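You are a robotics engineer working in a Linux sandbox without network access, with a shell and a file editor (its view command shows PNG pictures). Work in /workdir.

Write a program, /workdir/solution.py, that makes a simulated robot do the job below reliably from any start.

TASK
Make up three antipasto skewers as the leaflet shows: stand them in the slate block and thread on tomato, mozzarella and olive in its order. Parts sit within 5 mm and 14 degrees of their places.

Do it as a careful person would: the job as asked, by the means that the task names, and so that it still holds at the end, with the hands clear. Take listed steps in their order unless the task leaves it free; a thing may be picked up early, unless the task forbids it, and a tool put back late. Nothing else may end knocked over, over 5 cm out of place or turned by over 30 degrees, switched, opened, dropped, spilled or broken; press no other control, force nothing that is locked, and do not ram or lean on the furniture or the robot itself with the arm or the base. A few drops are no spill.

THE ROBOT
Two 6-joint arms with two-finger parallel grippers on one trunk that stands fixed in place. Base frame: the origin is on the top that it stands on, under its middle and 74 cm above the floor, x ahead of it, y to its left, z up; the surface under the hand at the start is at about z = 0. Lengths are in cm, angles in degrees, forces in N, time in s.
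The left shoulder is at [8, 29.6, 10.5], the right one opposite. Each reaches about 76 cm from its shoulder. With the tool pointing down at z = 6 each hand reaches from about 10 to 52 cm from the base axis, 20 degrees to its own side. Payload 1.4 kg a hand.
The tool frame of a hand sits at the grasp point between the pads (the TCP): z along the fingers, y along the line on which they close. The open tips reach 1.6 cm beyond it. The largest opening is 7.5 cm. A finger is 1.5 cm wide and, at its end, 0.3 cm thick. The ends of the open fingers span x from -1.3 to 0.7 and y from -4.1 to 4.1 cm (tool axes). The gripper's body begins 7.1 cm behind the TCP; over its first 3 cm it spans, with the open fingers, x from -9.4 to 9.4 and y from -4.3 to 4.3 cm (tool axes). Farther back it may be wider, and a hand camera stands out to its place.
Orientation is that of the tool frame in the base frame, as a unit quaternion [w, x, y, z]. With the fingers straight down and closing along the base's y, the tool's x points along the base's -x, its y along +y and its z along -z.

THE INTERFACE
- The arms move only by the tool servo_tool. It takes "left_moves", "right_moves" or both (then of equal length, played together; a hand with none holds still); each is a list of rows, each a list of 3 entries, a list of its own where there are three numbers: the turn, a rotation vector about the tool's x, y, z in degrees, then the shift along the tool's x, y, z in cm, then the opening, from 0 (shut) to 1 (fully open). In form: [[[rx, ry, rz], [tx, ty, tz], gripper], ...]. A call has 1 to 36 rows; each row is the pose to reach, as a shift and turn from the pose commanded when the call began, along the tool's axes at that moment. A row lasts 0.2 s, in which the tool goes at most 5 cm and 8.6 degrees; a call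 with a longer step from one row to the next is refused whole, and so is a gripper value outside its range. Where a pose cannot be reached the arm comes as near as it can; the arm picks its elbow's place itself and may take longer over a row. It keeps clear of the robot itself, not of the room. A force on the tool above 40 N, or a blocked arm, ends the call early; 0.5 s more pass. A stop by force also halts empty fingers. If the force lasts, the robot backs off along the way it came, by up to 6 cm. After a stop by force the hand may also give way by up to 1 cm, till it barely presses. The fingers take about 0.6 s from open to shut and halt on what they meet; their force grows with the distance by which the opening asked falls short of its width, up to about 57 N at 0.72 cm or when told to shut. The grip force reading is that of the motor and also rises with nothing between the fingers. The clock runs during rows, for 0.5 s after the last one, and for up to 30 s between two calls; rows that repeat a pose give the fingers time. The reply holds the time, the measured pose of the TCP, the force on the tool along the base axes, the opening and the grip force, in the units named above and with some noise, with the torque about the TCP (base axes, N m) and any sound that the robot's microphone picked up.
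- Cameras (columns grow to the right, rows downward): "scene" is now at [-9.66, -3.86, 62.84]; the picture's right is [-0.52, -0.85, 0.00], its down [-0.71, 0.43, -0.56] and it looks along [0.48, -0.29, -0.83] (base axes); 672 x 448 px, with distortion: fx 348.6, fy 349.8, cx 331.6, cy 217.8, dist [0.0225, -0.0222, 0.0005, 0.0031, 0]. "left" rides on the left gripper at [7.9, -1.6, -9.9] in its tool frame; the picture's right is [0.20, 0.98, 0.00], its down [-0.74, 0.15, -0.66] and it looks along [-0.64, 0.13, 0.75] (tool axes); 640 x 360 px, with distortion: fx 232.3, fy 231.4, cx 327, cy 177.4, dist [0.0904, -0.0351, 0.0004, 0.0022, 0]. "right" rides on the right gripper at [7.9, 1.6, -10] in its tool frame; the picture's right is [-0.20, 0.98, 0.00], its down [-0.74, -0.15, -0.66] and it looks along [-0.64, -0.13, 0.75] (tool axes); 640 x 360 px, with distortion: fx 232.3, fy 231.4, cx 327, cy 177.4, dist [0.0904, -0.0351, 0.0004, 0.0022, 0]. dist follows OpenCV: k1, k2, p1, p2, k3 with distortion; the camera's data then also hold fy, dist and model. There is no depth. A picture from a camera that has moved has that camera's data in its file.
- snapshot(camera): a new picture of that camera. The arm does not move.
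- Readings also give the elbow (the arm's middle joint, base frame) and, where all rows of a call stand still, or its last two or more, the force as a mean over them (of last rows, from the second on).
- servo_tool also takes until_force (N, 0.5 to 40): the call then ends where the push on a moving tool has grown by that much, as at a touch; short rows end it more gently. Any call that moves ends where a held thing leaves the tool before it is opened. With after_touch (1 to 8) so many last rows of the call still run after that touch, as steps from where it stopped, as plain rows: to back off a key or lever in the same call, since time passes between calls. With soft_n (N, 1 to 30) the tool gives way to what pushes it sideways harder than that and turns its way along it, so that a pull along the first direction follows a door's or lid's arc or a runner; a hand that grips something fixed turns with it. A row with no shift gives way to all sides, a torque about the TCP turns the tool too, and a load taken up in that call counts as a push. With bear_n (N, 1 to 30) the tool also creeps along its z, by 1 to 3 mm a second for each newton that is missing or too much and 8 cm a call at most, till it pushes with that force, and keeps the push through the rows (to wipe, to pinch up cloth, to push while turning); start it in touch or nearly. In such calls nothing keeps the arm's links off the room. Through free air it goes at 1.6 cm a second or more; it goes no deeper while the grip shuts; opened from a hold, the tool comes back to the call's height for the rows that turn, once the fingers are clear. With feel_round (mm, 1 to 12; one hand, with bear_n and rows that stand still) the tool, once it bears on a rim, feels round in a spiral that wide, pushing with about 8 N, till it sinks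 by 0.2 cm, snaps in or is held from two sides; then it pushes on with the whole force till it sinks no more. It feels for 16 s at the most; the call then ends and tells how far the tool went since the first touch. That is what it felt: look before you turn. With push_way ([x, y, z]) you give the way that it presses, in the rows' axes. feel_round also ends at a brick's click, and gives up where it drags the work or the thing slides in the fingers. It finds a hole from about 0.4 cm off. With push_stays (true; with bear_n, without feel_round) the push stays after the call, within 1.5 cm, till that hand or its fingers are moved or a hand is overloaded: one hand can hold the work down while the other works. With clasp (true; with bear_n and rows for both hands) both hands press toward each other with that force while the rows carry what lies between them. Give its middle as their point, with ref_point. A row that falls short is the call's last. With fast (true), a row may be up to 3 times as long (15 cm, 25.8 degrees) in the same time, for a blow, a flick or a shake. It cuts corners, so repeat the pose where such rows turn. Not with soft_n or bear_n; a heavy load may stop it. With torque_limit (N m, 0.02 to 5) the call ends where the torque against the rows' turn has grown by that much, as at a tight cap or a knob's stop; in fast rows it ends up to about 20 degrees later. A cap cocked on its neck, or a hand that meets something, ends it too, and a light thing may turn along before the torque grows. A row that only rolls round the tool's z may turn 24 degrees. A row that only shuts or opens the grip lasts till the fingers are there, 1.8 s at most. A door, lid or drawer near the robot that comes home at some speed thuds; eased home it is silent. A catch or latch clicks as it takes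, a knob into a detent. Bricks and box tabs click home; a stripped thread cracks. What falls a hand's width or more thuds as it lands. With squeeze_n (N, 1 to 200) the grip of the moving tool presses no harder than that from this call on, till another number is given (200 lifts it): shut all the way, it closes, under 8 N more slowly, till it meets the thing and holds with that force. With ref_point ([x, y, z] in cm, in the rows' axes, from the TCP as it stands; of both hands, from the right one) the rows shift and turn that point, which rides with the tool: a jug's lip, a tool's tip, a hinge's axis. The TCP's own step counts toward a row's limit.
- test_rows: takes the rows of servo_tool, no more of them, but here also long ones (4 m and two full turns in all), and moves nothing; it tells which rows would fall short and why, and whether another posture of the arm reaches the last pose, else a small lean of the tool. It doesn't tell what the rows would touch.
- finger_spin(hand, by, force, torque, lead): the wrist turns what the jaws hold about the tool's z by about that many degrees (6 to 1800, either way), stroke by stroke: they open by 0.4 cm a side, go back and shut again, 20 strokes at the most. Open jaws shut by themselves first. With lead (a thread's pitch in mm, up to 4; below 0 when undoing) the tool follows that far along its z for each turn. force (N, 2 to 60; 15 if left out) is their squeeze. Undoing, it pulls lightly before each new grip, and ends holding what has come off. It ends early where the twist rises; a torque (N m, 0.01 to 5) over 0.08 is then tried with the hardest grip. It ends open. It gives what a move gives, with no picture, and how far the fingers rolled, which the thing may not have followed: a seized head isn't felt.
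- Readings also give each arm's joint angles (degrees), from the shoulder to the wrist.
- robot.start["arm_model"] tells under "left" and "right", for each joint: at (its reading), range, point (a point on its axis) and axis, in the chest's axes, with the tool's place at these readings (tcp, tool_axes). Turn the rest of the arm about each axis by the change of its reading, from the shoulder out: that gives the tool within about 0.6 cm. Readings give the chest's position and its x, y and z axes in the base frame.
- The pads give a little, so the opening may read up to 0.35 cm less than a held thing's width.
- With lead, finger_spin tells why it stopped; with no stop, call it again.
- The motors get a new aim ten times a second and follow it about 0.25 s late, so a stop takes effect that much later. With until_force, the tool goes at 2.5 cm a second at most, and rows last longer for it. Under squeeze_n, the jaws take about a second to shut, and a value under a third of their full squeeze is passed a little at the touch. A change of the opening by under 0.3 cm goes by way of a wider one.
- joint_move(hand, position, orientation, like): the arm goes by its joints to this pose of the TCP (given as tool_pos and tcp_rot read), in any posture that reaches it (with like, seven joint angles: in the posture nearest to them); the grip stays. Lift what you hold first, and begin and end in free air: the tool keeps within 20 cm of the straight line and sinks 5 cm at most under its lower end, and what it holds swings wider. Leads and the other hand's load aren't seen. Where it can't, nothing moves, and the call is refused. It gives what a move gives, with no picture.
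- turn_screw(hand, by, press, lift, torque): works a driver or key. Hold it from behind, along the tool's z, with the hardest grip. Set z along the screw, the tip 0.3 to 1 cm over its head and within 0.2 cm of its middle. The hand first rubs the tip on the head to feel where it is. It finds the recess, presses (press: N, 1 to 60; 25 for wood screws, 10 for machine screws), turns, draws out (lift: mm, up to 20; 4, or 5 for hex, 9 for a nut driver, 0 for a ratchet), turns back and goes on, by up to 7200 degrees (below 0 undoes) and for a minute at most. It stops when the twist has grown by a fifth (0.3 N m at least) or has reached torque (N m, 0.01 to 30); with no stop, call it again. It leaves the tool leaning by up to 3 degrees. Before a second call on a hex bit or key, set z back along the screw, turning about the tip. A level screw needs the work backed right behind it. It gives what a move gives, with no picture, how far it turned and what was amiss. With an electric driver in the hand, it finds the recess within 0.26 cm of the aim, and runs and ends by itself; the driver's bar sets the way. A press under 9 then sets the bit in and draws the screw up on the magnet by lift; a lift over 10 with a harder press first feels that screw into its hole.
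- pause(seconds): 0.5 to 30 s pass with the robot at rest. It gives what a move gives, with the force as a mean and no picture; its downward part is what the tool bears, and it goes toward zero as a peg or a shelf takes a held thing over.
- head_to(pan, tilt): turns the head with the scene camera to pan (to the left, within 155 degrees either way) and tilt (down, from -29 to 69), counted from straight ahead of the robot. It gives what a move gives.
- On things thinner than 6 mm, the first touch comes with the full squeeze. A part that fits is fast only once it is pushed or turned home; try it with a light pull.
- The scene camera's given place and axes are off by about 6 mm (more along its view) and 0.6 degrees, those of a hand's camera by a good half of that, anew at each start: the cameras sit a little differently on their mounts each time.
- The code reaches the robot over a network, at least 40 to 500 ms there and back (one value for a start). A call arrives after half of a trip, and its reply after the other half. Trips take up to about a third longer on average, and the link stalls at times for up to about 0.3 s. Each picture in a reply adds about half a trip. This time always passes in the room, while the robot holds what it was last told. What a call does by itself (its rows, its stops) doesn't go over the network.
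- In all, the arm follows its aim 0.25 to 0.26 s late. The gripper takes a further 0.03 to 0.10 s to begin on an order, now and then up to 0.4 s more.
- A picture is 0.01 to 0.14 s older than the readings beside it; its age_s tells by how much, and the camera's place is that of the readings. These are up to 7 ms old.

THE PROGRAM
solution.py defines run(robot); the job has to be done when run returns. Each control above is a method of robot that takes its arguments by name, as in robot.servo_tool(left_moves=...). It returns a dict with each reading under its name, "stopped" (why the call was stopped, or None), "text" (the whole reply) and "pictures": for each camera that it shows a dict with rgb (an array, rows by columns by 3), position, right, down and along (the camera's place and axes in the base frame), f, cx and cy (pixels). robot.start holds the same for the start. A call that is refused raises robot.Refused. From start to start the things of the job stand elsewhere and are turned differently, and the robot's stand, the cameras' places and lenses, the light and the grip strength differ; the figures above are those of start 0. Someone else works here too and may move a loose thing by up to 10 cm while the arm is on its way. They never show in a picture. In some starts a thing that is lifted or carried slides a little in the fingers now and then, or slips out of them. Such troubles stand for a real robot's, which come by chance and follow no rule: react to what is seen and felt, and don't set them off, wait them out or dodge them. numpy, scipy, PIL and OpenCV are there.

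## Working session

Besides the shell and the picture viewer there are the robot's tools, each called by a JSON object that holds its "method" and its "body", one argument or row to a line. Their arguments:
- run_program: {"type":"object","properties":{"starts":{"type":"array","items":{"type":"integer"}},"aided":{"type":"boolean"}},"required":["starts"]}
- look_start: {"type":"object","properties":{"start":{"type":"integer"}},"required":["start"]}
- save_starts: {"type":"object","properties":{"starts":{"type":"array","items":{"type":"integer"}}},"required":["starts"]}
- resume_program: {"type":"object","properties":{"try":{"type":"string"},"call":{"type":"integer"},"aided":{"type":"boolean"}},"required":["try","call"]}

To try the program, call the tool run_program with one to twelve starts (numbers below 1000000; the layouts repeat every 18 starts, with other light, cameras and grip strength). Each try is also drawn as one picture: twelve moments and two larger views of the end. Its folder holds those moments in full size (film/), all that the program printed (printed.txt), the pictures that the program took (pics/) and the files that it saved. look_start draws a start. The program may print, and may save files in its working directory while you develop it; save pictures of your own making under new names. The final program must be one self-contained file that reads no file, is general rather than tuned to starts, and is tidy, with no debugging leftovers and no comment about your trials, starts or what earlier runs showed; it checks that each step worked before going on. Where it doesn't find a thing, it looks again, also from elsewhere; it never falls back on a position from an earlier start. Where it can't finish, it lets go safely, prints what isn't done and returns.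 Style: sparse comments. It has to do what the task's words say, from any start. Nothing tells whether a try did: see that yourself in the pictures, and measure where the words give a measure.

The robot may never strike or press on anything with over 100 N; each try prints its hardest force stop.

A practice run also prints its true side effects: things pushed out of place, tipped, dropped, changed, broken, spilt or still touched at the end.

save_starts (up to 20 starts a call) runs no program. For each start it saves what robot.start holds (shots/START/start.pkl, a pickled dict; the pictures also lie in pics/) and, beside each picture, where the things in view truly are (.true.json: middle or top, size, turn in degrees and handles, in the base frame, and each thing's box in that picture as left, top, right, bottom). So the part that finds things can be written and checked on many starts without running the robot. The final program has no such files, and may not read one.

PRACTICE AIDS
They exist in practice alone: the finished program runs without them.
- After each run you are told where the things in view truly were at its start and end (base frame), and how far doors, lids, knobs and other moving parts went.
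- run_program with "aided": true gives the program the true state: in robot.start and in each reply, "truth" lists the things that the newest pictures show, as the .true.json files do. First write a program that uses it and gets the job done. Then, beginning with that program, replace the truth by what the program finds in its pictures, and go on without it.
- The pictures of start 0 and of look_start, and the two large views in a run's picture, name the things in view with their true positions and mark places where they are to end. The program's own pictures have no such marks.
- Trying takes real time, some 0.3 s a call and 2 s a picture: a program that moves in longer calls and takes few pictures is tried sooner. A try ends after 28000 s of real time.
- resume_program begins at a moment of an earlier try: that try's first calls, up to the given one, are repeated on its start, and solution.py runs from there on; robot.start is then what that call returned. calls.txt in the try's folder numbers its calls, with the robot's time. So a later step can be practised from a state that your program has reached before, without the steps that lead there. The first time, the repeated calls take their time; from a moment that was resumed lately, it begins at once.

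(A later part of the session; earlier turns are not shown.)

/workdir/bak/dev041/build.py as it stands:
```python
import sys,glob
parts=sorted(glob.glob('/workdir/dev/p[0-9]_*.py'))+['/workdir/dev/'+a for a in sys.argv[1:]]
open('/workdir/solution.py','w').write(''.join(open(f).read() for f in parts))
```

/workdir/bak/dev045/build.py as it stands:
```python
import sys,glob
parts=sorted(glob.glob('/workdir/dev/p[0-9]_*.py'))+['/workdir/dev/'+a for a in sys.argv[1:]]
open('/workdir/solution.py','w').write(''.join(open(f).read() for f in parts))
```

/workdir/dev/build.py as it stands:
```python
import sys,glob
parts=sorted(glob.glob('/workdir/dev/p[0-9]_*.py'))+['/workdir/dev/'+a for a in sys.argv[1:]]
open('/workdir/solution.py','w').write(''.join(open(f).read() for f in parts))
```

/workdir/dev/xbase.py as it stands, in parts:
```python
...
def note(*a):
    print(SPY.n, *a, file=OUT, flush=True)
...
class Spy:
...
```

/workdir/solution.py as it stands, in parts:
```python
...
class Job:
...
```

{"method": "run_program", "body": {
  "starts": [229,230,231,232,233,251,269]
}}

```text
start 229: the program ran to its end; ended at 537 s after 329 calls; force stops 0; side effects: none; picture: runs/047_start229/film.png
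truly, at the start (base frame, cm): cherry tomato middle [24.3, -25.9, 1.3], turned -159.0 degrees; mozzarella ball middle [14.3, 2.1, 1.3], turned 160.0 degrees; pitted olive middle [38.5, -16.1, 1.4], turned -56.0 degrees; buffet skewer middle [52.7, -43.5, 7.3], turned -45.0 degrees; pitted olive middle [37.7, -42.2, 1.4], turned 86.0 degrees; mozzarella ball middle [7.2, -2.0, 1.3], turned -65.0 degrees; cherry tomato middle [34.8, -12.0, 1.3], turned 12.0 degrees; buffet skewer middle [56.6, -47.4, 7.3], turned -45.0 degrees; cherry tomato middle [32.5, 0.8, 1.3], turned 116.0 degrees; mozzarella ball middle [32.7, -33.2, 1.3], turned -130.0 degrees; pitted olive middle [8.3, -10.9, 1.4], turned 147.0 degrees; slate block middle [36.4, -27.2, 1.4], turned -45.0 degrees; mozzarella tub middle [38.0, 30.9, 3.8], turned -54.0 degrees; green olives jar middle [27.9, 42.1, 8.0], turned -38.0 degrees; leaflet middle [56.5, 1.8, 13.3], turned -62.0 degrees; beech board middle [21.2, -8.5, 0.6], turned -45.0 degrees
truly, at the end (base frame, cm): buffet skewer middle [36.4, -27.2, 7.7], turned -27.0 degrees; cherry tomato middle [36.5, -27.2, 11.1], turned 154.0 degrees; mozzarella ball middle [41.8, -32.6, 8.5], turned 79.0 degrees; pitted olive middle [41.7, -32.6, 11.1], turned -81.0 degrees; buffet skewer middle [41.7, -32.5, 7.7], turned -33.0 degrees; pitted olive middle [36.6, -27.2, 6.0], turned 114.0 degrees; mozzarella ball middle [31.2, -21.9, 8.5], turned 144.0 degrees; cherry tomato middle [31.1, -21.9, 5.9], turned 40.0 degrees; buffet skewer middle [31.1, -21.9, 7.7], turned -7.0 degrees; cherry tomato middle [41.8, -32.5, 5.9], turned 64.0 degrees; mozzarella ball middle [36.6, -27.1, 8.6], turned -168.0 degrees; pitted olive middle [31.2, -22.0, 11.1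], turned 112.0 degrees; green olives jar middle [27.9, 42.1, 8.0], turned -38.0 degrees; mozzarella tub middle [38.0, 30.9, 3.8], turned -54.0 degrees; slate block middle [36.4, -27.2, 1.4], turned -45.0 degrees; beech board middle [21.2, -8.5, 0.6], turned -45.0 degrees
All three skewers are made up.

start 230: the program ran to its end; ended at 554 s after 371 calls; force stops 0; side effects: none; picture: runs/047_start230/film.png
truly, at the start (base frame, cm): buffet skewer middle [48.8, -39.6, 7.3], turned -45.0 degrees; cherry tomato middle [43.1, -15.3, 1.3], turned 167.0 degrees; mozzarella ball middle [24.8, -17.5, 2.5], turned -101.0 degrees; pitted olive middle [11.6, -14.1, 1.4], turned 73.0 degrees; buffet skewer middle [52.7, -43.5, 7.3], turned -45.0 degrees; pitted olive middle [13.9, -22.6, 1.4], turned 52.0 degrees; mozzarella ball middle [35.6, -37.5, 1.3], turned 34.0 degrees; cherry tomato middle [34.3, -5.9, 1.3], turned 135.0 degrees; buffet skewer middle [56.6, -47.4, 7.3], turned -45.0 degrees; cherry tomato middle [18.2, -3.9, 2.5], turned -74.0 degrees; mozzarella ball middle [25.1, -8.8, 2.5], turned 82.0 degrees; pitted olive middle [46.3, -25.1, 1.4], turned 47.0 degrees; slate block middle [36.4, -27.2, 1.4], turned -45.0 degrees; mozzarella tub middle [38.0, 30.9, 3.8], turned -54.0 degrees; green olives jar middle [27.9, 42.1, 8.0], turned -38.0 degrees; leaflet middle [55.2, -0.4, 13.3], turned -33.0 degrees
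truly, at the end (base frame, cm): buffet skewer middle [36.4, -27.2, 7.7], turned -27.0 degrees; cherry tomato middle [36.4, -27.2, 11.1], turned 151.0 degrees; mozzarella ball middle [36.6, -27.2, 8.6], turned -140.0 degrees; pitted olive middle [41.8, -32.5, 11.1], turned 29.0 degrees; buffet skewer middle [41.7, -32.5, 7.7], turned -33.0 degrees; pitted olive middle [31.1, -21.9, 11.1], turned 56.0 degrees; mozzarella ball middle [31.1, -21.8, 8.5], turned 86.0 degrees; cherry tomato middle [31.2, -21.9, 5.9], turned 102.0 degrees; buffet skewer middle [31.1, -21.9, 7.7], turned -8.0 degrees; cherry tomato middle [41.6, -32.5, 5.9], turned -145.0 degrees; mozzarella ball middle [41.9, -32.5, 8.5], turned 20.0 degrees; pitted olive middle [36.5, -27.2, 6.0], turned 69.0 degrees; green olives jar middle [27.9, 42.1, 8.0], turned -38.0 degrees; mozzarella tub middle [38.0, 30.9, 3.8], turned -54.0 degrees; slate block middle [36.4, -27.2, 1.4], turned -45.0 degrees; beech board middle [21.2, -8.5, 0.6], turned -45.0 degrees
All three skewers are made up.

start 231: the program ran to its end; ended at 648 s after 370 calls; force stops 0; side effects: none; picture: runs/047_start231/film.png
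truly, at the start (base frame, cm): buffet skewer middle [48.8, -39.6, 7.3], turned -45.0 degrees; cherry tomato middle [23.7, -27.9, 1.3], turned 140.0 degrees; mozzarella ball middle [49.6, -24.0, 1.3], turned 112.0 degrees; pitted olive middle [10.3, 0.8, 1.4], turned -70.0 degrees; buffet skewer middle [52.7, -43.5, 7.3], turned -45.0 degrees; pitted olive middle [15.1, -20.0, 1.4], turned 103.0 degrees; mozzarella ball middle [19.7, -1.6, 2.5], turned 124.0 degrees; cherry tomato middle [24.0, 4.2, 1.3], turned 42.0 degrees; buffet skewer middle [56.6, -47.4, 7.3], turned -45.0 degrees; cherry tomato middle [34.7, -2.1, 1.3], turned 87.0 degrees; mozzarella ball middle [30.4, -8.4, 2.5], turned -88.0 degrees; pitted olive middle [52.5, -32.2, 1.4], turned 108.0 degrees; mozzarella tub middle [38.0, 30.9, 3.8], turned -54.0 degrees; green olives jar middle [27.9, 42.1, 8.0], turned -38.0 degrees; slate block middle [36.4, -27.2, 1.4], turned -45.0 degrees; beech board middle [22.3, -9.3, 0.6], turned -46.0 degrees
truly, at the end (base frame, cm): buffet skewer middle [41.8, -32.5, 7.7], turned -36.0 degrees; cherry tomato middle [36.5, -27.2, 11.1], turned 168.0 degrees; mozzarella ball middle [31.2, -21.9, 8.5], turned 132.0 degrees; pitted olive middle [41.8, -32.5, 11.1], turned 137.0 degrees; buffet skewer middle [36.4, -27.2, 7.7], turned -24.0 degrees; pitted olive middle [31.2, -21.8, 11.1], turned 72.0 degrees; mozzarella ball middle [36.6, -27.2, 8.6], turned 68.0 degrees; cherry tomato middle [31.3, -21.9, 5.9], turned -4.0 degrees; buffet skewer middle [31.1, -21.9, 7.7], turned -8.0 degrees; cherry tomato middle [41.7, -32.5, 5.9], turned 38.0 degrees; mozzarella ball middle [41.7, -32.6, 8.5], turned -131.0 degrees; pitted olive middle [36.4, -27.1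, 6.0], turned 137.0 degrees; green olives jar middle [27.9, 42.1, 8.0], turned -38.0 degrees; mozzarella tub middle [38.0, 30.9, 3.8], turned -54.0 degrees; slate block middle [36.4, -27.2, 1.4], turned -45.0 degrees; beech board middle [22.3, -9.4, 0.6], turned -46.0 degrees
All three skewers are made up.

start 232: the program ran to its end; ended at 522 s after 348 calls; force stops 0; side effects: none; picture: runs/047_start232/film.png
truly, at the start (base frame, cm): cherry tomato middle [33.6, 7.9, 2.5], turned -99.0 degrees; mozzarella ball middle [35.5, -12.9, 1.3], turned 30.0 degrees; pitted olive middle [40.8, 12.5, 1.4], turned -35.0 degrees; pitted olive middle [35.3, -39.5, 1.4], turned -130.0 degrees; mozzarella ball middle [42.4, 7.5, 1.3], turned 102.0 degrees; cherry tomato middle [26.9, 11.5, 1.3], turned -38.0 degrees; buffet skewer middle [26.5, -53.5, 7.3], turned -90.0 degrees; cherry tomato middle [15.6, -3.7, 1.3], turned -161.0 degrees; mozzarella ball middle [37.0, -19.8, 1.3], turned -140.0 degrees; pitted olive middle [32.9, 0.3, 2.6], turned 24.0 degrees; leaflet middle [55.3, -31.0, 13.3], turned -92.0 degrees; slate block middle [26.5, -25.0, 1.4], turned -90.0 degrees; green olives jar middle [69.5, 30.0, 8.0], turned -83.0 degrees; beech board middle [29.0, -1.0, 0.6], turned -90.0 degrees; mozzarella tub middle [68.7, 15.0, 3.8], turned -99.0 degrees
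truly, at the end (base frame, cm): buffet skewer middle [26.5, -32.5, 7.7], turned -64.0 degrees; cherry tomato middle [26.5, -32.5, 5.9], turned -172.0 degrees; mozzarella ball middle [26.4, -17.4, 8.5], turned -19.0 degrees; pitted olive middle [26.6, -17.5, 11.1], turned -53.0 degrees; buffet skewer middle [26.5, -25.0, 7.7], turned -36.0 degrees; pitted olive middle [26.6, -24.9, 6.0], turned -107.0 degrees; mozzarella ball middle [26.5, -32.4, 8.5], turned 50.0 degrees; cherry tomato middle [26.5, -17.4, 5.9], turned -71.0 degrees; buffet skewer middle [26.5, -17.5, 7.7], turned -8.0 degrees; cherry tomato middle [26.6, -24.9, 11.1], turned 143.0 degrees; mozzarella ball middle [26.6, -24.9, 8.6], turned -103.0 degrees; pitted olive middle [26.5, -32.5, 11.1], turned -30.0 degrees; slate block middle [26.5, -25.0, 1.4], turned -90.0 degrees; beech board middle [29.0, -1.0, 0.6], turned -90.0 degrees; leaflet middle [55.3, -31.0, 13.3], turned -92.0 degrees
All three skewers are made up.

start 233: the program ran to its end; ended at 5619 s after 2901 calls; force stops 0; side effects: none; picture: runs/047_start233/film.png
truly, at the start (base frame, cm): buffet skewer middle [24.0, 14.8, 7.3], turned -135.0 degrees; cherry tomato middle [51.6, 45.3, 2.5], turned 145.0 degrees; mozzarella ball middle [66.1, 49.0, 1.3], turned -179.0 degrees; pitted olive middle [70.0, 43.0, 1.4], turned 32.0 degrees; buffet skewer middle [20.2, 11.0, 7.3], turned -135.0 degrees; pitted olive middle [36.1, 16.8, 1.4], turned 124.0 degrees; mozzarella ball middle [29.4, 34.9, 1.3], turned 166.0 degrees; cherry tomato middle [38.7, 48.5, 1.3], turned 114.0 degrees; buffet skewer middle [16.3, 7.1, 7.3], turned -135.0 degrees; cherry tomato middle [45.7, 18.0, 1.3], turned -120.0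 degrees; mozzarella ball middle [38.1, 44.3, 1.4], turned -21.0 degrees; pitted olive middle [48.0, 41.4, 2.6], turned 142.0 degrees; leaflet middle [50.6, -2.2, 13.3], turned -147.0 degrees; balsamic bottle middle [25.4, -42.4, 11.8], turned -132.0 degrees; slate block middle [36.4, 27.2, 1.4], turned -135.0 degrees; beech board middle [55.2, 42.4, 0.6], turned -135.0 degrees
truly, at the end (base frame, cm): buffet skewer middle [31.2, 21.9, 7.7], turned -112.0 degrees; cherry tomato middle [31.3, 21.9, 5.9], turned 109.0 degrees; mozzarella ball middle [36.6, 27.3, 8.6], turned 179.0 degrees; pitted olive middle [70.0, 43.0, 1.4], turned 32.0 degrees; buffet skewer middle [36.4, 27.3, 7.7], turned -87.0 degrees; pitted olive middle [36.5, 27.2, 6.0], turned 143.0 degrees; mozzarella ball middle [31.3, 21.9, 8.5], turned 137.0 degrees; cherry tomato middle [38.7, 48.5, 1.3], turned 114.0 degrees; buffet skewer middle [41.7, 32.5, 7.7], turned -63.0 degrees; cherry tomato middle [41.8, 32.6, 5.9], turned -108.0 degrees; mozzarella ball middle [36.6, 16.2, 1.4], turned -93.0 degrees; pitted olive middle [48.0, 41.4, 2.6], turned 142.0 degrees; balsamic bottle middle [25.4, -42.4, 11.8], turned -132.0 degrees; slate block middle [36.4, 27.2, 1.4], turned -135.0 degrees; leaflet middle [50.6, -2.2, 13.3], turned -147.0 degrees
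Not done: the mozzarella could not be taken well
  still missing: mozzarella at hole 3
  still missing: olive at hole 1
  still missing: tomato at hole 2
  still missing: olive at hole 3

start 251: the program ran to its end; ended at 2398 s after 1531 calls; force stops 0; side effects: none; picture: runs/047_start251/film.png
truly, at the start (base frame, cm): buffet skewer middle [24.0, 14.8, 7.3], turned -135.0 degrees; cherry tomato middle [51.6, 45.3, 2.5], turned 145.0 degrees; mozzarella ball middle [66.1, 49.0, 1.3], turned -179.0 degrees; pitted olive middle [70.0, 43.0, 1.4], turned 32.0 degrees; buffet skewer middle [20.2, 11.0, 7.3], turned -135.0 degrees; pitted olive middle [36.1, 16.8, 1.4], turned 124.0 degrees; mozzarella ball middle [29.4, 34.9, 1.3], turned 166.0 degrees; cherry tomato middle [38.7, 48.5, 1.3], turned 114.0 degrees; buffet skewer middle [16.3, 7.1, 7.3], turned -135.0 degrees; cherry tomato middle [45.7, 18.0, 1.3], turned -120.0 degrees; mozzarella ball middle [38.0, 44.1, 1.4], turned 3.0 degrees; pitted olive middle [48.0, 41.4, 2.6], turned 142.0 degrees; leaflet middle [50.6, -2.2, 13.3], turned -147.0 degrees; slate block middle [36.4, 27.2, 1.4], turned -135.0 degrees; beech board middle [55.2, 42.4, 0.6], turned -135.0 degrees
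truly, at the end (base frame, cm): buffet skewer middle [31.1, 21.9, 7.7], turned -111.0 degrees; cherry tomato middle [31.3, 22.0, 5.9], turned 109.0 degrees; mozzarella ball middle [41.8, 32.7, 8.5], turned -174.0 degrees; pitted olive middle [41.9, 32.6, 11.1], turned -19.0 degrees; buffet skewer middle [36.4, 27.2, 7.7], turned -87.0 degrees; pitted olive middle [31.3, 21.9, 11.1], turned 131.0 degrees; mozzarella ball middle [31.3, 22.0, 8.5], turned 137.0 degrees; cherry tomato middle [36.6, 27.3, 11.1], turned 79.0 degrees; buffet skewer middle [41.7, 32.6, 7.7], turned -65.0 degrees; cherry tomato middle [41.9, 32.6, 5.9], turned -109.0 degrees; mozzarella ball middle [36.6, 27.3, 8.6], turned -103.0 degrees; pitted olive middle [36.3, 27.3, 6.0], turned 129.0 degrees; balsamic bottle middle [25.4, -42.4, 11.8], turned -132.0 degrees; slate block middle [36.4, 27.2, 1.4], turned -135.0 degrees; leaflet middle [50.6, -2.2, 13.3], turned -147.0 degrees
All three skewers are made up.

start 269: the program ran to its end; ended at 868 s after 466 calls; force stops 0; side effects: none; picture: runs/047_start269/film.png
truly, at the start (base frame, cm): buffet skewer middle [24.0, 14.8, 7.3], turned -135.0 degrees; cherry tomato middle [51.6, 45.3, 2.5], turned 145.0 degrees; mozzarella ball middle [66.1, 49.0, 1.3], turned -179.0 degrees; pitted olive middle [70.0, 43.0, 1.4], turned 32.0 degrees; buffet skewer middle [20.2, 11.0, 7.3], turned -135.0 degrees; pitted olive middle [36.1, 16.8, 1.4], turned 124.0 degrees; mozzarella ball middle [29.4, 34.9, 1.3], turned 166.0 degrees; cherry tomato middle [38.7, 48.5, 1.3], turned 114.0 degrees; buffet skewer middle [16.3, 7.1, 7.3], turned -135.0 degrees; cherry tomato middle [45.7, 18.0, 1.3], turned -120.0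 degrees; mozzarella ball middle [38.1, 44.3, 1.4], turned -21.0 degrees; pitted olive middle [48.0, 41.4, 2.6], turned 142.0 degrees; leaflet middle [50.6, -2.2, 13.3], turned -147.0 degrees; slate block middle [36.4, 27.2, 1.4], turned -135.0 degrees; beech board middle [55.2, 42.4, 0.6], turned -135.0 degrees
truly, at the end (base frame, cm): buffet skewer middle [31.1, 22.0, 7.7], turned -112.0 degrees; cherry tomato middle [31.2, 21.9, 5.9], turned 109.0 degrees; mozzarella ball middle [41.8, 32.6, 8.5], turned 173.0 degrees; pitted olive middle [41.9, 32.6, 11.1], turned 5.0 degrees; buffet skewer middle [36.4, 27.3, 7.7], turned -87.0 degrees; pitted olive middle [36.6, 27.3, 6.0], turned 145.0 degrees; mozzarella ball middle [31.2, 21.9, 8.5], turned 136.0 degrees; cherry tomato middle [36.5, 27.4, 11.1], turned 79.0 degrees; buffet skewer middle [41.7, 32.6, 7.7], turned -63.0 degrees; cherry tomato middle [41.9, 32.7, 5.9], turned -108.0 degrees; mozzarella ball middle [36.6, 27.3, 8.6], turned -122.0 degrees; pitted olive middle [31.2, 21.9, 11.1], turned 109.0 degrees; balsamic bottle middle [25.4, -42.4, 11.8], turned -132.0 degrees; slate block middle [36.4, 27.2, 1.4], turned -135.0 degrees; leaflet middle [50.6, -2.2, 13.3], turned -147.0 degrees
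All three skewers are made up.
```

```bash
cd /workdir && cmp solution.py bak/final045.py && echo same; ls runs | tail -8; for d in runs/047_start233 runs/047_start251 runs/047_start269; do echo $d head_to: $(grep head_to $d/calls.txt | awk '$1>22{printf "%s ",$1}') "|" $(grep -c joint_move $d/calls.txt) $(ls $d/pics/*.png | wc -l); done
```

```text
same
046_start228
047_start229
047_start230
047_start231
047_start232
047_start233
047_start251
047_start269
runs/047_start233 head_to: 140 143 371 374 536 539 700 703 861 864 1023 1026 1184 1187 1345 1348 1507 1510 1627 1630 1711 1714 1859 1862 1910 1913 2061 2064 2209 2212 2362 2365 2512 2515 2604 2607 2753 2756 2900 | 32 847
runs/047_start251 head_to: 360 363 516 519 673 676 832 835 989 992 1188 1191 1197 1200 1203 1206 1209 1212 1272 1275 1281 1284 1287 1290 1293 1296 1352 1355 1387 1390 1420 1423 1455 1458 1530 | 17 466
runs/047_start269 head_to: 240 243 465 | 1 141
```

View /workdir/runs/047_start233/film.png

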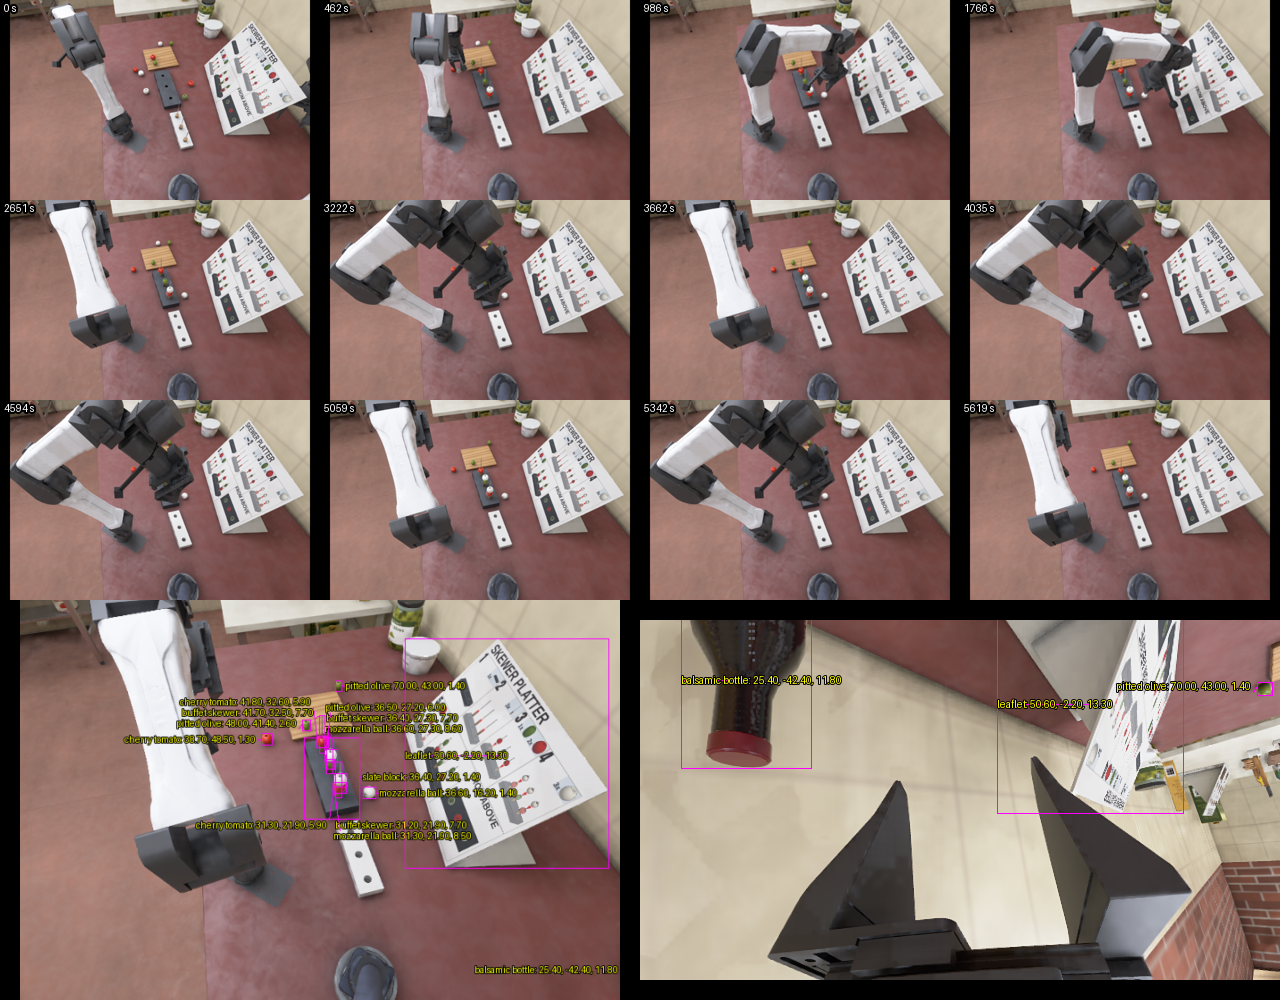

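```bash
cd /workdir && cat > dev/xlimit.py <<'EOF'
class Enough(BaseException): pass
class LimitSpy(Spy):
    limit = 560
    def __getattr__(s, name):
        if s.n > s.limit: raise Enough()
        return Spy.__getattr__(s, name)
def run(robot):
    global SPY
    SPY = LimitSpy(robot)
    t0 = time.process_time()
    try:
        Job(SPY).run()
    except Enough:
        note("NOT finished: call limit")
    except Exception:
        note(traceback.format_exc())
    note("cpu", time.process_time() - t0, "pictures", SPY.shots)
    pickle.dump(KEEP, open("keep.pkl", "wb")); pickle.dump(TRUTHS, open("truths.pkl", "wb"))
EOF
python3 dev/build.py xbase.py xlimit.py && python3 -m py_compile solution.py
```

```text
(no output)
```

{"method": "run_program", "body": {
  "starts": [233,251],
  "aided": true
}}

```text
start 233: the program ran to its end; ended at 801 s after 457 calls; force stops 0; side effects: none; picture: runs/048_start233/film.png
truly, at the start (base frame, cm): buffet skewer middle [24.0, 14.8, 7.3], turned -135.0 degrees; cherry tomato middle [51.6, 45.3, 2.5], turned 145.0 degrees; mozzarella ball middle [66.1, 49.0, 1.3], turned -179.0 degrees; pitted olive middle [70.0, 43.0, 1.4], turned 32.0 degrees; buffet skewer middle [20.2, 11.0, 7.3], turned -135.0 degrees; pitted olive middle [36.1, 16.8, 1.4], turned 124.0 degrees; mozzarella ball middle [29.4, 34.9, 1.3], turned 166.0 degrees; cherry tomato middle [38.7, 48.5, 1.3], turned 114.0 degrees; buffet skewer middle [16.3, 7.1, 7.3], turned -135.0 degrees; cherry tomato middle [45.7, 18.0, 1.3], turned -120.0 degrees; mozzarella ball middle [38.1, 44.3, 1.4], turned -21.0 degrees; pitted olive middle [48.0, 41.4, 2.6], turned 142.0 degrees; leaflet middle [50.6, -2.2, 13.3], turned -147.0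 degrees; balsamic bottle middle [25.4, -42.4, 11.8], turned -132.0 degrees; slate block middle [36.4, 27.2, 1.4], turned -135.0 degrees; beech board middle [55.2, 42.4, 0.6], turned -135.0 degrees
truly, at the end (base frame, cm): buffet skewer middle [31.1, 21.9, 7.7], turned -112.0 degrees; cherry tomato middle [31.3, 21.9, 5.9], turned 109.0 degrees; mozzarella ball middle [41.8, 32.7, 8.5], turned -176.0 degrees; pitted olive middle [41.9, 32.7, 11.1], turned 8.0 degrees; buffet skewer middle [36.5, 27.3, 7.7], turned -86.0 degrees; pitted olive middle [31.3, 21.9, 11.1], turned 131.0 degrees; mozzarella ball middle [31.2, 22.0, 8.5], turned 137.0 degrees; cherry tomato middle [36.5, 27.3, 11.1], turned 79.0 degrees; buffet skewer middle [41.8, 32.6, 7.7], turned -64.0 degrees; cherry tomato middle [41.8, 32.6, 5.9], turned -108.0 degrees; mozzarella ball middle [36.6, 27.3, 8.6], turned -64.0 degrees; pitted olive middle [36.6, 27.3, 6.0], turned 122.0 degrees; balsamic bottle middle [25.4, -42.4, 11.8], turned -132.0 degrees; slate block middle [36.4, 27.2, 1.4], turned -135.0 degrees; leaflet middle [50.6, -2.2, 13.3], turned -147.0 degrees
All three skewers are made up.

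start 251: the program ran to its end; ended at 890 s after 561 calls; force stops 0; side effects: sk cheese2 is still touched; picture: runs/048_start251/film.png
truly, at the start (base frame, cm): buffet skewer middle [24.0, 14.8, 7.3], turned -135.0 degrees; cherry tomato middle [51.6, 45.3, 2.5], turned 145.0 degrees; mozzarella ball middle [66.1, 49.0, 1.3], turned -179.0 degrees; pitted olive middle [70.0, 43.0, 1.4], turned 32.0 degrees; buffet skewer middle [20.2, 11.0, 7.3], turned -135.0 degrees; pitted olive middle [36.1, 16.8, 1.4], turned 124.0 degrees; mozzarella ball middle [29.4, 34.9, 1.3], turned 166.0 degrees; cherry tomato middle [38.7, 48.5, 1.3], turned 114.0 degrees; buffet skewer middle [16.3, 7.1, 7.3], turned -135.0 degrees; cherry tomato middle [45.7, 18.0, 1.3], turned -120.0 degrees; mozzarella ball middle [38.0, 44.1, 1.4], turned 3.0 degrees; pitted olive middle [48.0, 41.4, 2.6], turned 142.0 degrees; leaflet middle [50.6, -2.2, 13.3], turned -147.0 degrees; slate block middle [36.4, 27.2, 1.4], turned -135.0 degrees; beech board middle [55.2, 42.4, 0.6], turned -135.0 degrees
truly, at the end (base frame, cm): buffet skewer middle [31.1, 21.9, 7.7], turned -111.0 degrees; cherry tomato middle [31.3, 22.0, 5.9], turned 109.0 degrees; mozzarella ball middle [66.1, 49.0, 1.3], turned -179.0 degrees; pitted olive middle [70.0, 43.0, 1.4], turned 32.0 degrees; buffet skewer middle [36.4, 27.3, 7.7], turned -87.0 degrees; pitted olive middle [36.1, 16.8, 1.4], turned 124.0 degrees; mozzarella ball middle [31.3, 22.0, 8.5], turned 137.0 degrees; cherry tomato middle [38.7, 48.5, 1.3], turned 114.0 degrees; buffet skewer middle [41.7, 32.5, 7.7], turned -64.0 degrees; cherry tomato middle [41.6, 32.4, 5.9], turned -109.0 degrees; mozzarella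 ball middle [30.0, 35.2, 4.5], turned -40.0 degrees; pitted olive middle [36.5, 27.3, 6.0], turned 122.0 degrees; slate block middle [36.4, 27.2, 1.4], turned -135.0 degrees; balsamic bottle middle [25.4, -42.4, 11.8], turned -132.0 degrees; beech board middle [55.2, 42.4, 0.6], turned -135.0 degrees; leaflet middle [50.6, -2.2, 13.3], turned -147.0 degrees
```

```bash
cd /workdir && cp bak/final045.py solution.py && awk '$1>=208' runs/048_start251/out.txt | grep "examine\|grasp\|parking\|SETBACK\|PLACED\|SLID" | cut -c1-190
```

```text
223 PLACED mozzarella [-7.5, 0, 8.33]
226 examine mozzarella True [38.19 44.25  1.24] [ 0.43 -0.84  0.34] 0.01 [0. 0. 1.] (array([38. , 44.1,  1.4]), 71)
229 examine mozzarella True [38.14 44.22  1.26] [-0.57 -0.79 -0.24] 0.02 [0. 0. 1.] (array([38. , 44.1,  1.4]), 71)
232 examine mozzarella True [38.17 44.11  1.29] [0.73 0.57 0.37] 0.35 [-0. -0.  1.] (array([38. , 44.1,  1.4]), 71)
235 examine mozzarella True [38.17 44.11  1.29] [-0.64 -0.73 -0.25] 0.47 [-0. -0.  1.] (array([38. , 44.1,  1.4]), 71)
238 examine mozzarella True [38.17 44.11  1.29] [0.44 0.48 0.76] 0.02 [-0. -0.  1.] (array([38. , 44.1,  1.4]), 71)
241 examine mozzarella True [38.17 44.11  1.29] [-0.63 -0.73 -0.25] 0.18 [0. 0. 1.] (array([38. , 44.1,  1.4]), 71)
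242   grasp mozzarella [38.17 44.11  1.29] lean 10.0 pitch 10.0 yaw 20.0 3.12
251 parking 4.81 [29.42 35.04  1.77] [ 0. -0.  1.] [-0.18 -0.   -0.98]
262 examine mozzarella True [29.7  35.03  1.26] [-0.44 -0.23  0.87] 0.01 [ 0. -0.  1.] (array([29.5, 34.9,  1.4]), 71)
265 examine mozzarella True [29.7  35.03  1.26] [ 0.92 -0.31  0.25] 0.03 [ 0. -0.  1.] (array([29.5, 34.9,  1.4]), 71)
268 examine mozzarella True [29.7  35.03  1.26] [0.79 0.46 0.41] 0.09 [0. 0. 1.] (array([29.5, 34.9,  1.4]), 71)
272 examine mozzarella True [29.7  35.03  1.26] [-0.95 -0.2  -0.25] 0.25 [-0. -0.  1.] (array([29.5, 34.9,  1.4]), 71)
275 examine mozzarella True [29.7  35.03  1.26] [ 0.06 -0.11  0.99] 0.03 [0. 0. 1.] (array([29.5, 34.9,  1.4]), 71)
278 examine mozzarella True [29.8  35.1   1.23] [-0.82 -0.51 -0.24] 0.02 [-0. -0.  1.] (array([29.5, 34.9,  1.4]), 71)
279   grasp mozzarella [29.8  35.1   1.23] lean 10.0 pitch 10.0 yaw 0.0 3.19
288 parking 4.82 [29.48 35.08  1.96] [ 0. -0.  1.] [-0.17 -0.   -0.98]
299 examine mozzarella True [29.82 35.24  1.25] [-0.38 -0.35  0.86] 0.0 [ 0. -0.  1.] (array([29.6, 35.1,  1.4]), 71)
302 examine mozzarella True [29.82 35.24  1.25] [ 0.91 -0.38  0.16] 0.01 [ 0. -0.  1.] (array([29.6, 35.1,  1.4]), 71)
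305 examine mozzarella True [29.82 35.24  1.25] [0.86 0.32 0.4 ] 0.04 [ 0. -0.  1.] (array([29.6, 35.1,  1.4]), 71)
308 examine mozzarella True [29.82 35.24  1.25] [-0.93 -0.26 -0.25] 0.23 [-0.  0.  1.] (array([29.6, 35.1,  1.4]), 71)
311 examine mozzarella True [29.82 35.24  1.25] [-0.88 -0.42 -0.25] 0.07 [0. 0. 1.] (array([29.6, 35.1,  1.4]), 71)
314 examine mozzarella True [29.9  35.31  1.24] [-0.86 -0.45 -0.25] 0.08 [-0. -0.  1.] (array([29.6, 35.1,  1.4]), 71)
315   grasp mozzarella [29.9  35.31  1.24] lean 10.0 pitch 10.0 yaw 0.0 3.19
324 parking 4.8 [29.45 35.08  1.83] [-0.01 -0.    1.  ] [-0.17 -0.   -0.99]
335 examine mozzarella True [29.83 35.18  1.22] [-0.35 -0.31  0.89] 0.0 [ 0. -0.  1.] (array([29.6, 35. ,  1.4]), 71)
338 examine mozzarella True [29.83 35.18  1.22] [ 0.89 -0.45  0.11] 0.01 [-0. -0.  1.] (array([29.6, 35. ,  1.4]), 71)
341 examine mozzarella True [29.83 35.18  1.22] [0.86 0.38 0.35] 0.02 [ 0. -0.  1.] (array([29.6, 35. ,  1.4]), 71)
345 examine mozzarella True [29.83 35.18  1.22] [-0.97 -0.07 -0.25] 0.31 [-0. -0.  1.] (array([29.6, 35. ,  1.4]), 71)
348 examine mozzarella True [29.83 35.18  1.22] [-0.9  -0.36 -0.25] 0.13 [0. 0. 1.] (array([29.6, 35. ,  1.4]), 71)
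351 examine mozzarella True [29.9  35.23  1.25] [-0.95 -0.2  -0.25] 0.03 [-0. -0.  1.] (array([29.6, 35. ,  1.4]), 71)
352   grasp mozzarella [29.9  35.23  1.25] lean 10.0 pitch 10.0 yaw 0.0 3.19
361 parking 4.8 [29.41 35.08  1.77] [-0.   -0.01  1.  ] [-0.17 -0.01 -0.99]
369 SETBACK the mozzarella could not be taken well 
383 examine mozzarella True [29.91 35.21  1.24] [0.48 0.67 0.57] 0.01 [ 0. -0.  1.] (array([29.7, 35.1,  1.4]), 71)
386 examine mozzarella True [29.91 35.21  1.24] [ 0.79 -0.6  -0.06] 0.02 [ 0. -0.  1.] (array([29.7, 35.1,  1.4]), 71)
389 examine mozzarella True [29.91 35.21  1.24] [0.85 0.4  0.35] 0.05 [ 0. -0.  1.] (array([29.7, 35.1,  1.4]), 71)
392 examine mozzarella True [29.91 35.21  1.24] [-0.96 -0.13 -0.24] 0.16 [-0.  0.  1.] (array([29.7, 35.1,  1.4]), 71)
395 examine mozzarella True [29.91 35.21  1.24] [-0.86 -0.45 -0.24] 0.21 [-0.  0.  1.] (array([29.7, 35.1,  1.4]), 71)
398 examine mozzarella True [30.   35.27  1.24] [-0.81 -0.54 -0.25] 0.03 [-0. -0.  1.] (array([29.7, 35.1,  1.4]), 71)
399   grasp mozzarella [30.   35.27  1.24] lean 10.0 pitch 10.0 yaw 0.0 3.19
408 parking 4.8 [29.55 34.99  1.78] [-0. -0.  1.] [-0.17 -0.   -0.99]
419 examine mozzarella True [30.07 35.32  1.23] [0.26 0.02 0.97] 0.01 [-0. -0.  1.] (array([29.9, 35.2,  1.4]), 71)
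422 examine mozzarella True [30.07 35.32  1.23] [ 0.91 -0.37  0.19] 0.02 [ 0. -0.  1.] (array([29.9, 35.2,  1.4]), 71)
425 examine mozzarella True [30.07 35.32  1.23] [-1.    0.    0.08] 0.01 [ 0. -0.  1.] (array([29.9, 35.2,  1.4]), 71)
428 examine mozzarella True [30.07 35.32  1.23] [-0.97 -0.04 -0.25] 0.16 [-0.  0.  1.] (array([29.9, 35.2,  1.4]), 71)
431 examine mozzarella True [30.07 35.32  1.23] [-0.88 -0.4  -0.24] 0.19 [-0.  0.  1.] (array([29.9, 35.2,  1.4]), 71)
434 examine mozzarella True [30.07 35.32  1.23] [-0.96 -0.16 -0.24] 0.22 [-0.  0.  1.] (array([29.9, 35.2,  1.4]), 71)
435   grasp mozzarella [30.07 35.32  1.23] lean 10.0 pitch 10.0 yaw 0.0 3.19
444 parking 4.83 [29.87 35.12  2.  ] [ 0. -0.  1.] [-0.17 -0.   -0.98]
455 examine mozzarella True [30.28 35.41  1.25] [-0.86  0.32  0.4 ] 0.0 [ 0. -0.  1.] (array([30.1, 35.3,  1.4]), 71)
458 examine mozzarella True [30.22 35.55  1.23] [ 0.86 -0.51  0.05] 0.02 [ 0. -0.  1.] (array([30.1, 35.3,  1.4]), 71)
461 examine mozzarella True [30.29 35.12  1.17] [0.85 0.24 0.46] 0.07 [0. 0. 1.] (array([30.1, 35.3,  1.4]), 71)
464 examine mozzarella True [30.29 35.12  1.17] [-0.97 -0.02 -0.25] 0.19 [-0. -0.  1.] (array([30.1, 35.3,  1.4]), 71)
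467 examine mozzarella True [30.32 35.33  1.3 ] [-0.86 -0.45 -0.24] 0.07 [-0. -0.  1.] (array([30.1, 35.3,  1.4]), 71)
470 examine mozzarella True [30.43 35.5   1.24] [-0.84 -0.48 -0.25] 0.09 [-0. -0.  1.] (array([30.1, 35.3,  1.4]), 71)
471   grasp mozzarella [30.43 35.5   1.24] lean 10.0 pitch 10.0 yaw 0.0 3.19
480 parking 4.81 [29.79 35.11  1.81] [-0.   -0.01  1.  ] [-0.17 -0.   -0.99]
491 examine mozzarella True [30.24 35.38  1.25] [-0.84  0.23  0.5 ] 0.0 [-0. -0.  1.] (array([30.1, 35.2,  1.4]), 71)
494 examine mozzarella True [30.24 35.38  1.25] [ 0.87 -0.48  0.13] 0.02 [-0. -0.  1.] (array([30.1, 35.2,  1.4]), 71)
497 examine mozzarella True [30.24 35.38  1.25] [ 0.29 -0.46  0.84] 0.01 [ 0. -0.  1.] (array([30.1, 35.2,  1.4]), 71)
500 examine mozzarella True [30.24 35.38  1.25] [-0.97 -0.06 -0.25] 0.14 [-0. -0.  1.] (array([30.1, 35.2,  1.4]), 71)
503 examine mozzarella True [30.24 35.38  1.25] [-0.87 -0.44 -0.24] 0.26 [-0. -0.  1.] (array([30.1, 35.2,  1.4]), 71)
506 examine mozzarella True [30.24 35.38  1.25] [-0.85 -0.48 -0.24] 0.15 [-0. -0.  1.] (array([30.1, 35.2,  1.4]), 71)
507   grasp mozzarella [30.24 35.38  1.25] lean 10.0 pitch 10.0 yaw 0.0 3.19
516 parking 4.83 [29.88 35.14  1.83] [-0. -0.  1.] [-0.17 -0.   -0.98]
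524 SETBACK the mozzarella could not be taken well 
538 examine mozzarella True [30.46 35.49  1.25] [-0.42 -0.22  0.88] 0.01 [ 0. -0.  1.] (array([30.3, 35.4,  1.4]), 71)
541 examine mozzarella True [30.46 35.49  1.25] [ 0.86 -0.51  0.03] 0.02 [-0. -0.  1.] (array([30.3, 35.4,  1.4]), 71)
544 examine mozzarella True [30.46 35.49  1.25] [0.86 0.3  0.41] 0.04 [ 0. -0.  1.] (array([30.3, 35.4,  1.4]), 71)
547 examine mozzarella True [30.46 35.49  1.25] [-0.97 -0.07 -0.24] 0.23 [-0. -0.  1.] (array([30.3, 35.4,  1.4]), 71)
550 examine mozzarella True [30.46 35.49  1.25] [-0.9  -0.36 -0.23] 0.23 [-0. -0.  1.] (array([30.3, 35.4,  1.4]), 71)
553 examine mozzarella True [30.46 35.49  1.25] [-0.96 -0.16 -0.24] 0.11 [-0. -0.  1.] (array([30.3, 35.4,  1.4]), 71)
554   grasp mozzarella [30.46 35.49  1.25] lean 10.0 pitch 10.0 yaw 0.0 3.19
```

```bash
cd /workdir && awk '$1>=208 && $1<=345' runs/048_start233/out.txt | grep "examine\|grasp\|parking\|SETBACK\|PLACED\|SLID" | cut -c1-190
```

```text
215 parking 3.89 [29.17 35.44  2.14] [ 0.1  -0.03  0.99] [ 0.69 -0.09 -0.72]
226 examine mozzarella True [29.06 35.17  1.22] [-0.01 -0.    1.  ] 0.86 [-0. -0.  1.] (array([29.4, 34.9,  1.4]), 168)
227   grasp mozzarella [29.06 35.17  1.22] lean 20.0 pitch 20.0 yaw 0.0 2.15
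247 PLACED mozzarella [0.0, 0, 8.44]
253 SETBACK the mozzarella is no longer where it was 
267 examine mozzarella True [66.16 49.01  1.21] [-0.08  0.05  1.  ] 0.57 [-0.  0.  1.] (array([66.1, 49. ,  1.3]), 0)
270 examine mozzarella True [66.16 49.01  1.21] [-0.07  0.09  0.99] 0.2 [ 0. -0.  1.] (array([66.1, 49. ,  1.3]), 0)
273 examine mozzarella True [66.16 49.01  1.21] [-0.8   0.36  0.48] 0.09 [ 0. -0.  1.] (array([66.1, 49. ,  1.3]), 0)
276 examine mozzarella True [66.16 49.01  1.21] [-0.06  0.06  1.  ] 0.18 [ 0. -0.  1.] (array([66.1, 49. ,  1.3]), 0)
279 examine mozzarella True [66.16 49.01  1.21] [0.06 0.09 0.99] 0.18 [ 0. -0.  1.] (array([66.1, 49. ,  1.3]), 0)
282 examine mozzarella True [66.3  48.68  1.18] [-0.09  0.03  1.  ] 0.61 [-0.  0.  1.] (array([66.1, 49. ,  1.3]), 0)
283   grasp mozzarella [66.3  48.68  1.18] lean 41.0 pitch 41.0 yaw 1.0 2.67
292 parking 4.66 [28.88 34.79  1.88] [0.02 0.01 1.  ] [-0.66 -0.   -0.75]
302 examine mozzarella True [29.71 35.1   1.22] [-0.08  0.01  1.  ] 1.03 [-0. -0.  1.] (array([29.8, 35. ,  1.3]), 0)
303   grasp mozzarella [29.71 35.1   1.22] lean 20.0 pitch 20.0 yaw 0.0 2.15
325 PLACED mozzarella [7.5, 0, 8.33]
328 examine olive True [35.86 16.8   1.32] [-0.06  0.07  1.  ] 1.07 [0. 0. 1.] (array([36.1, 16.8,  1.4]), 0)
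329   grasp olive [35.86 16.8   1.32] lean 15.0 pitch 15.0 yaw 0.0 2.13
```

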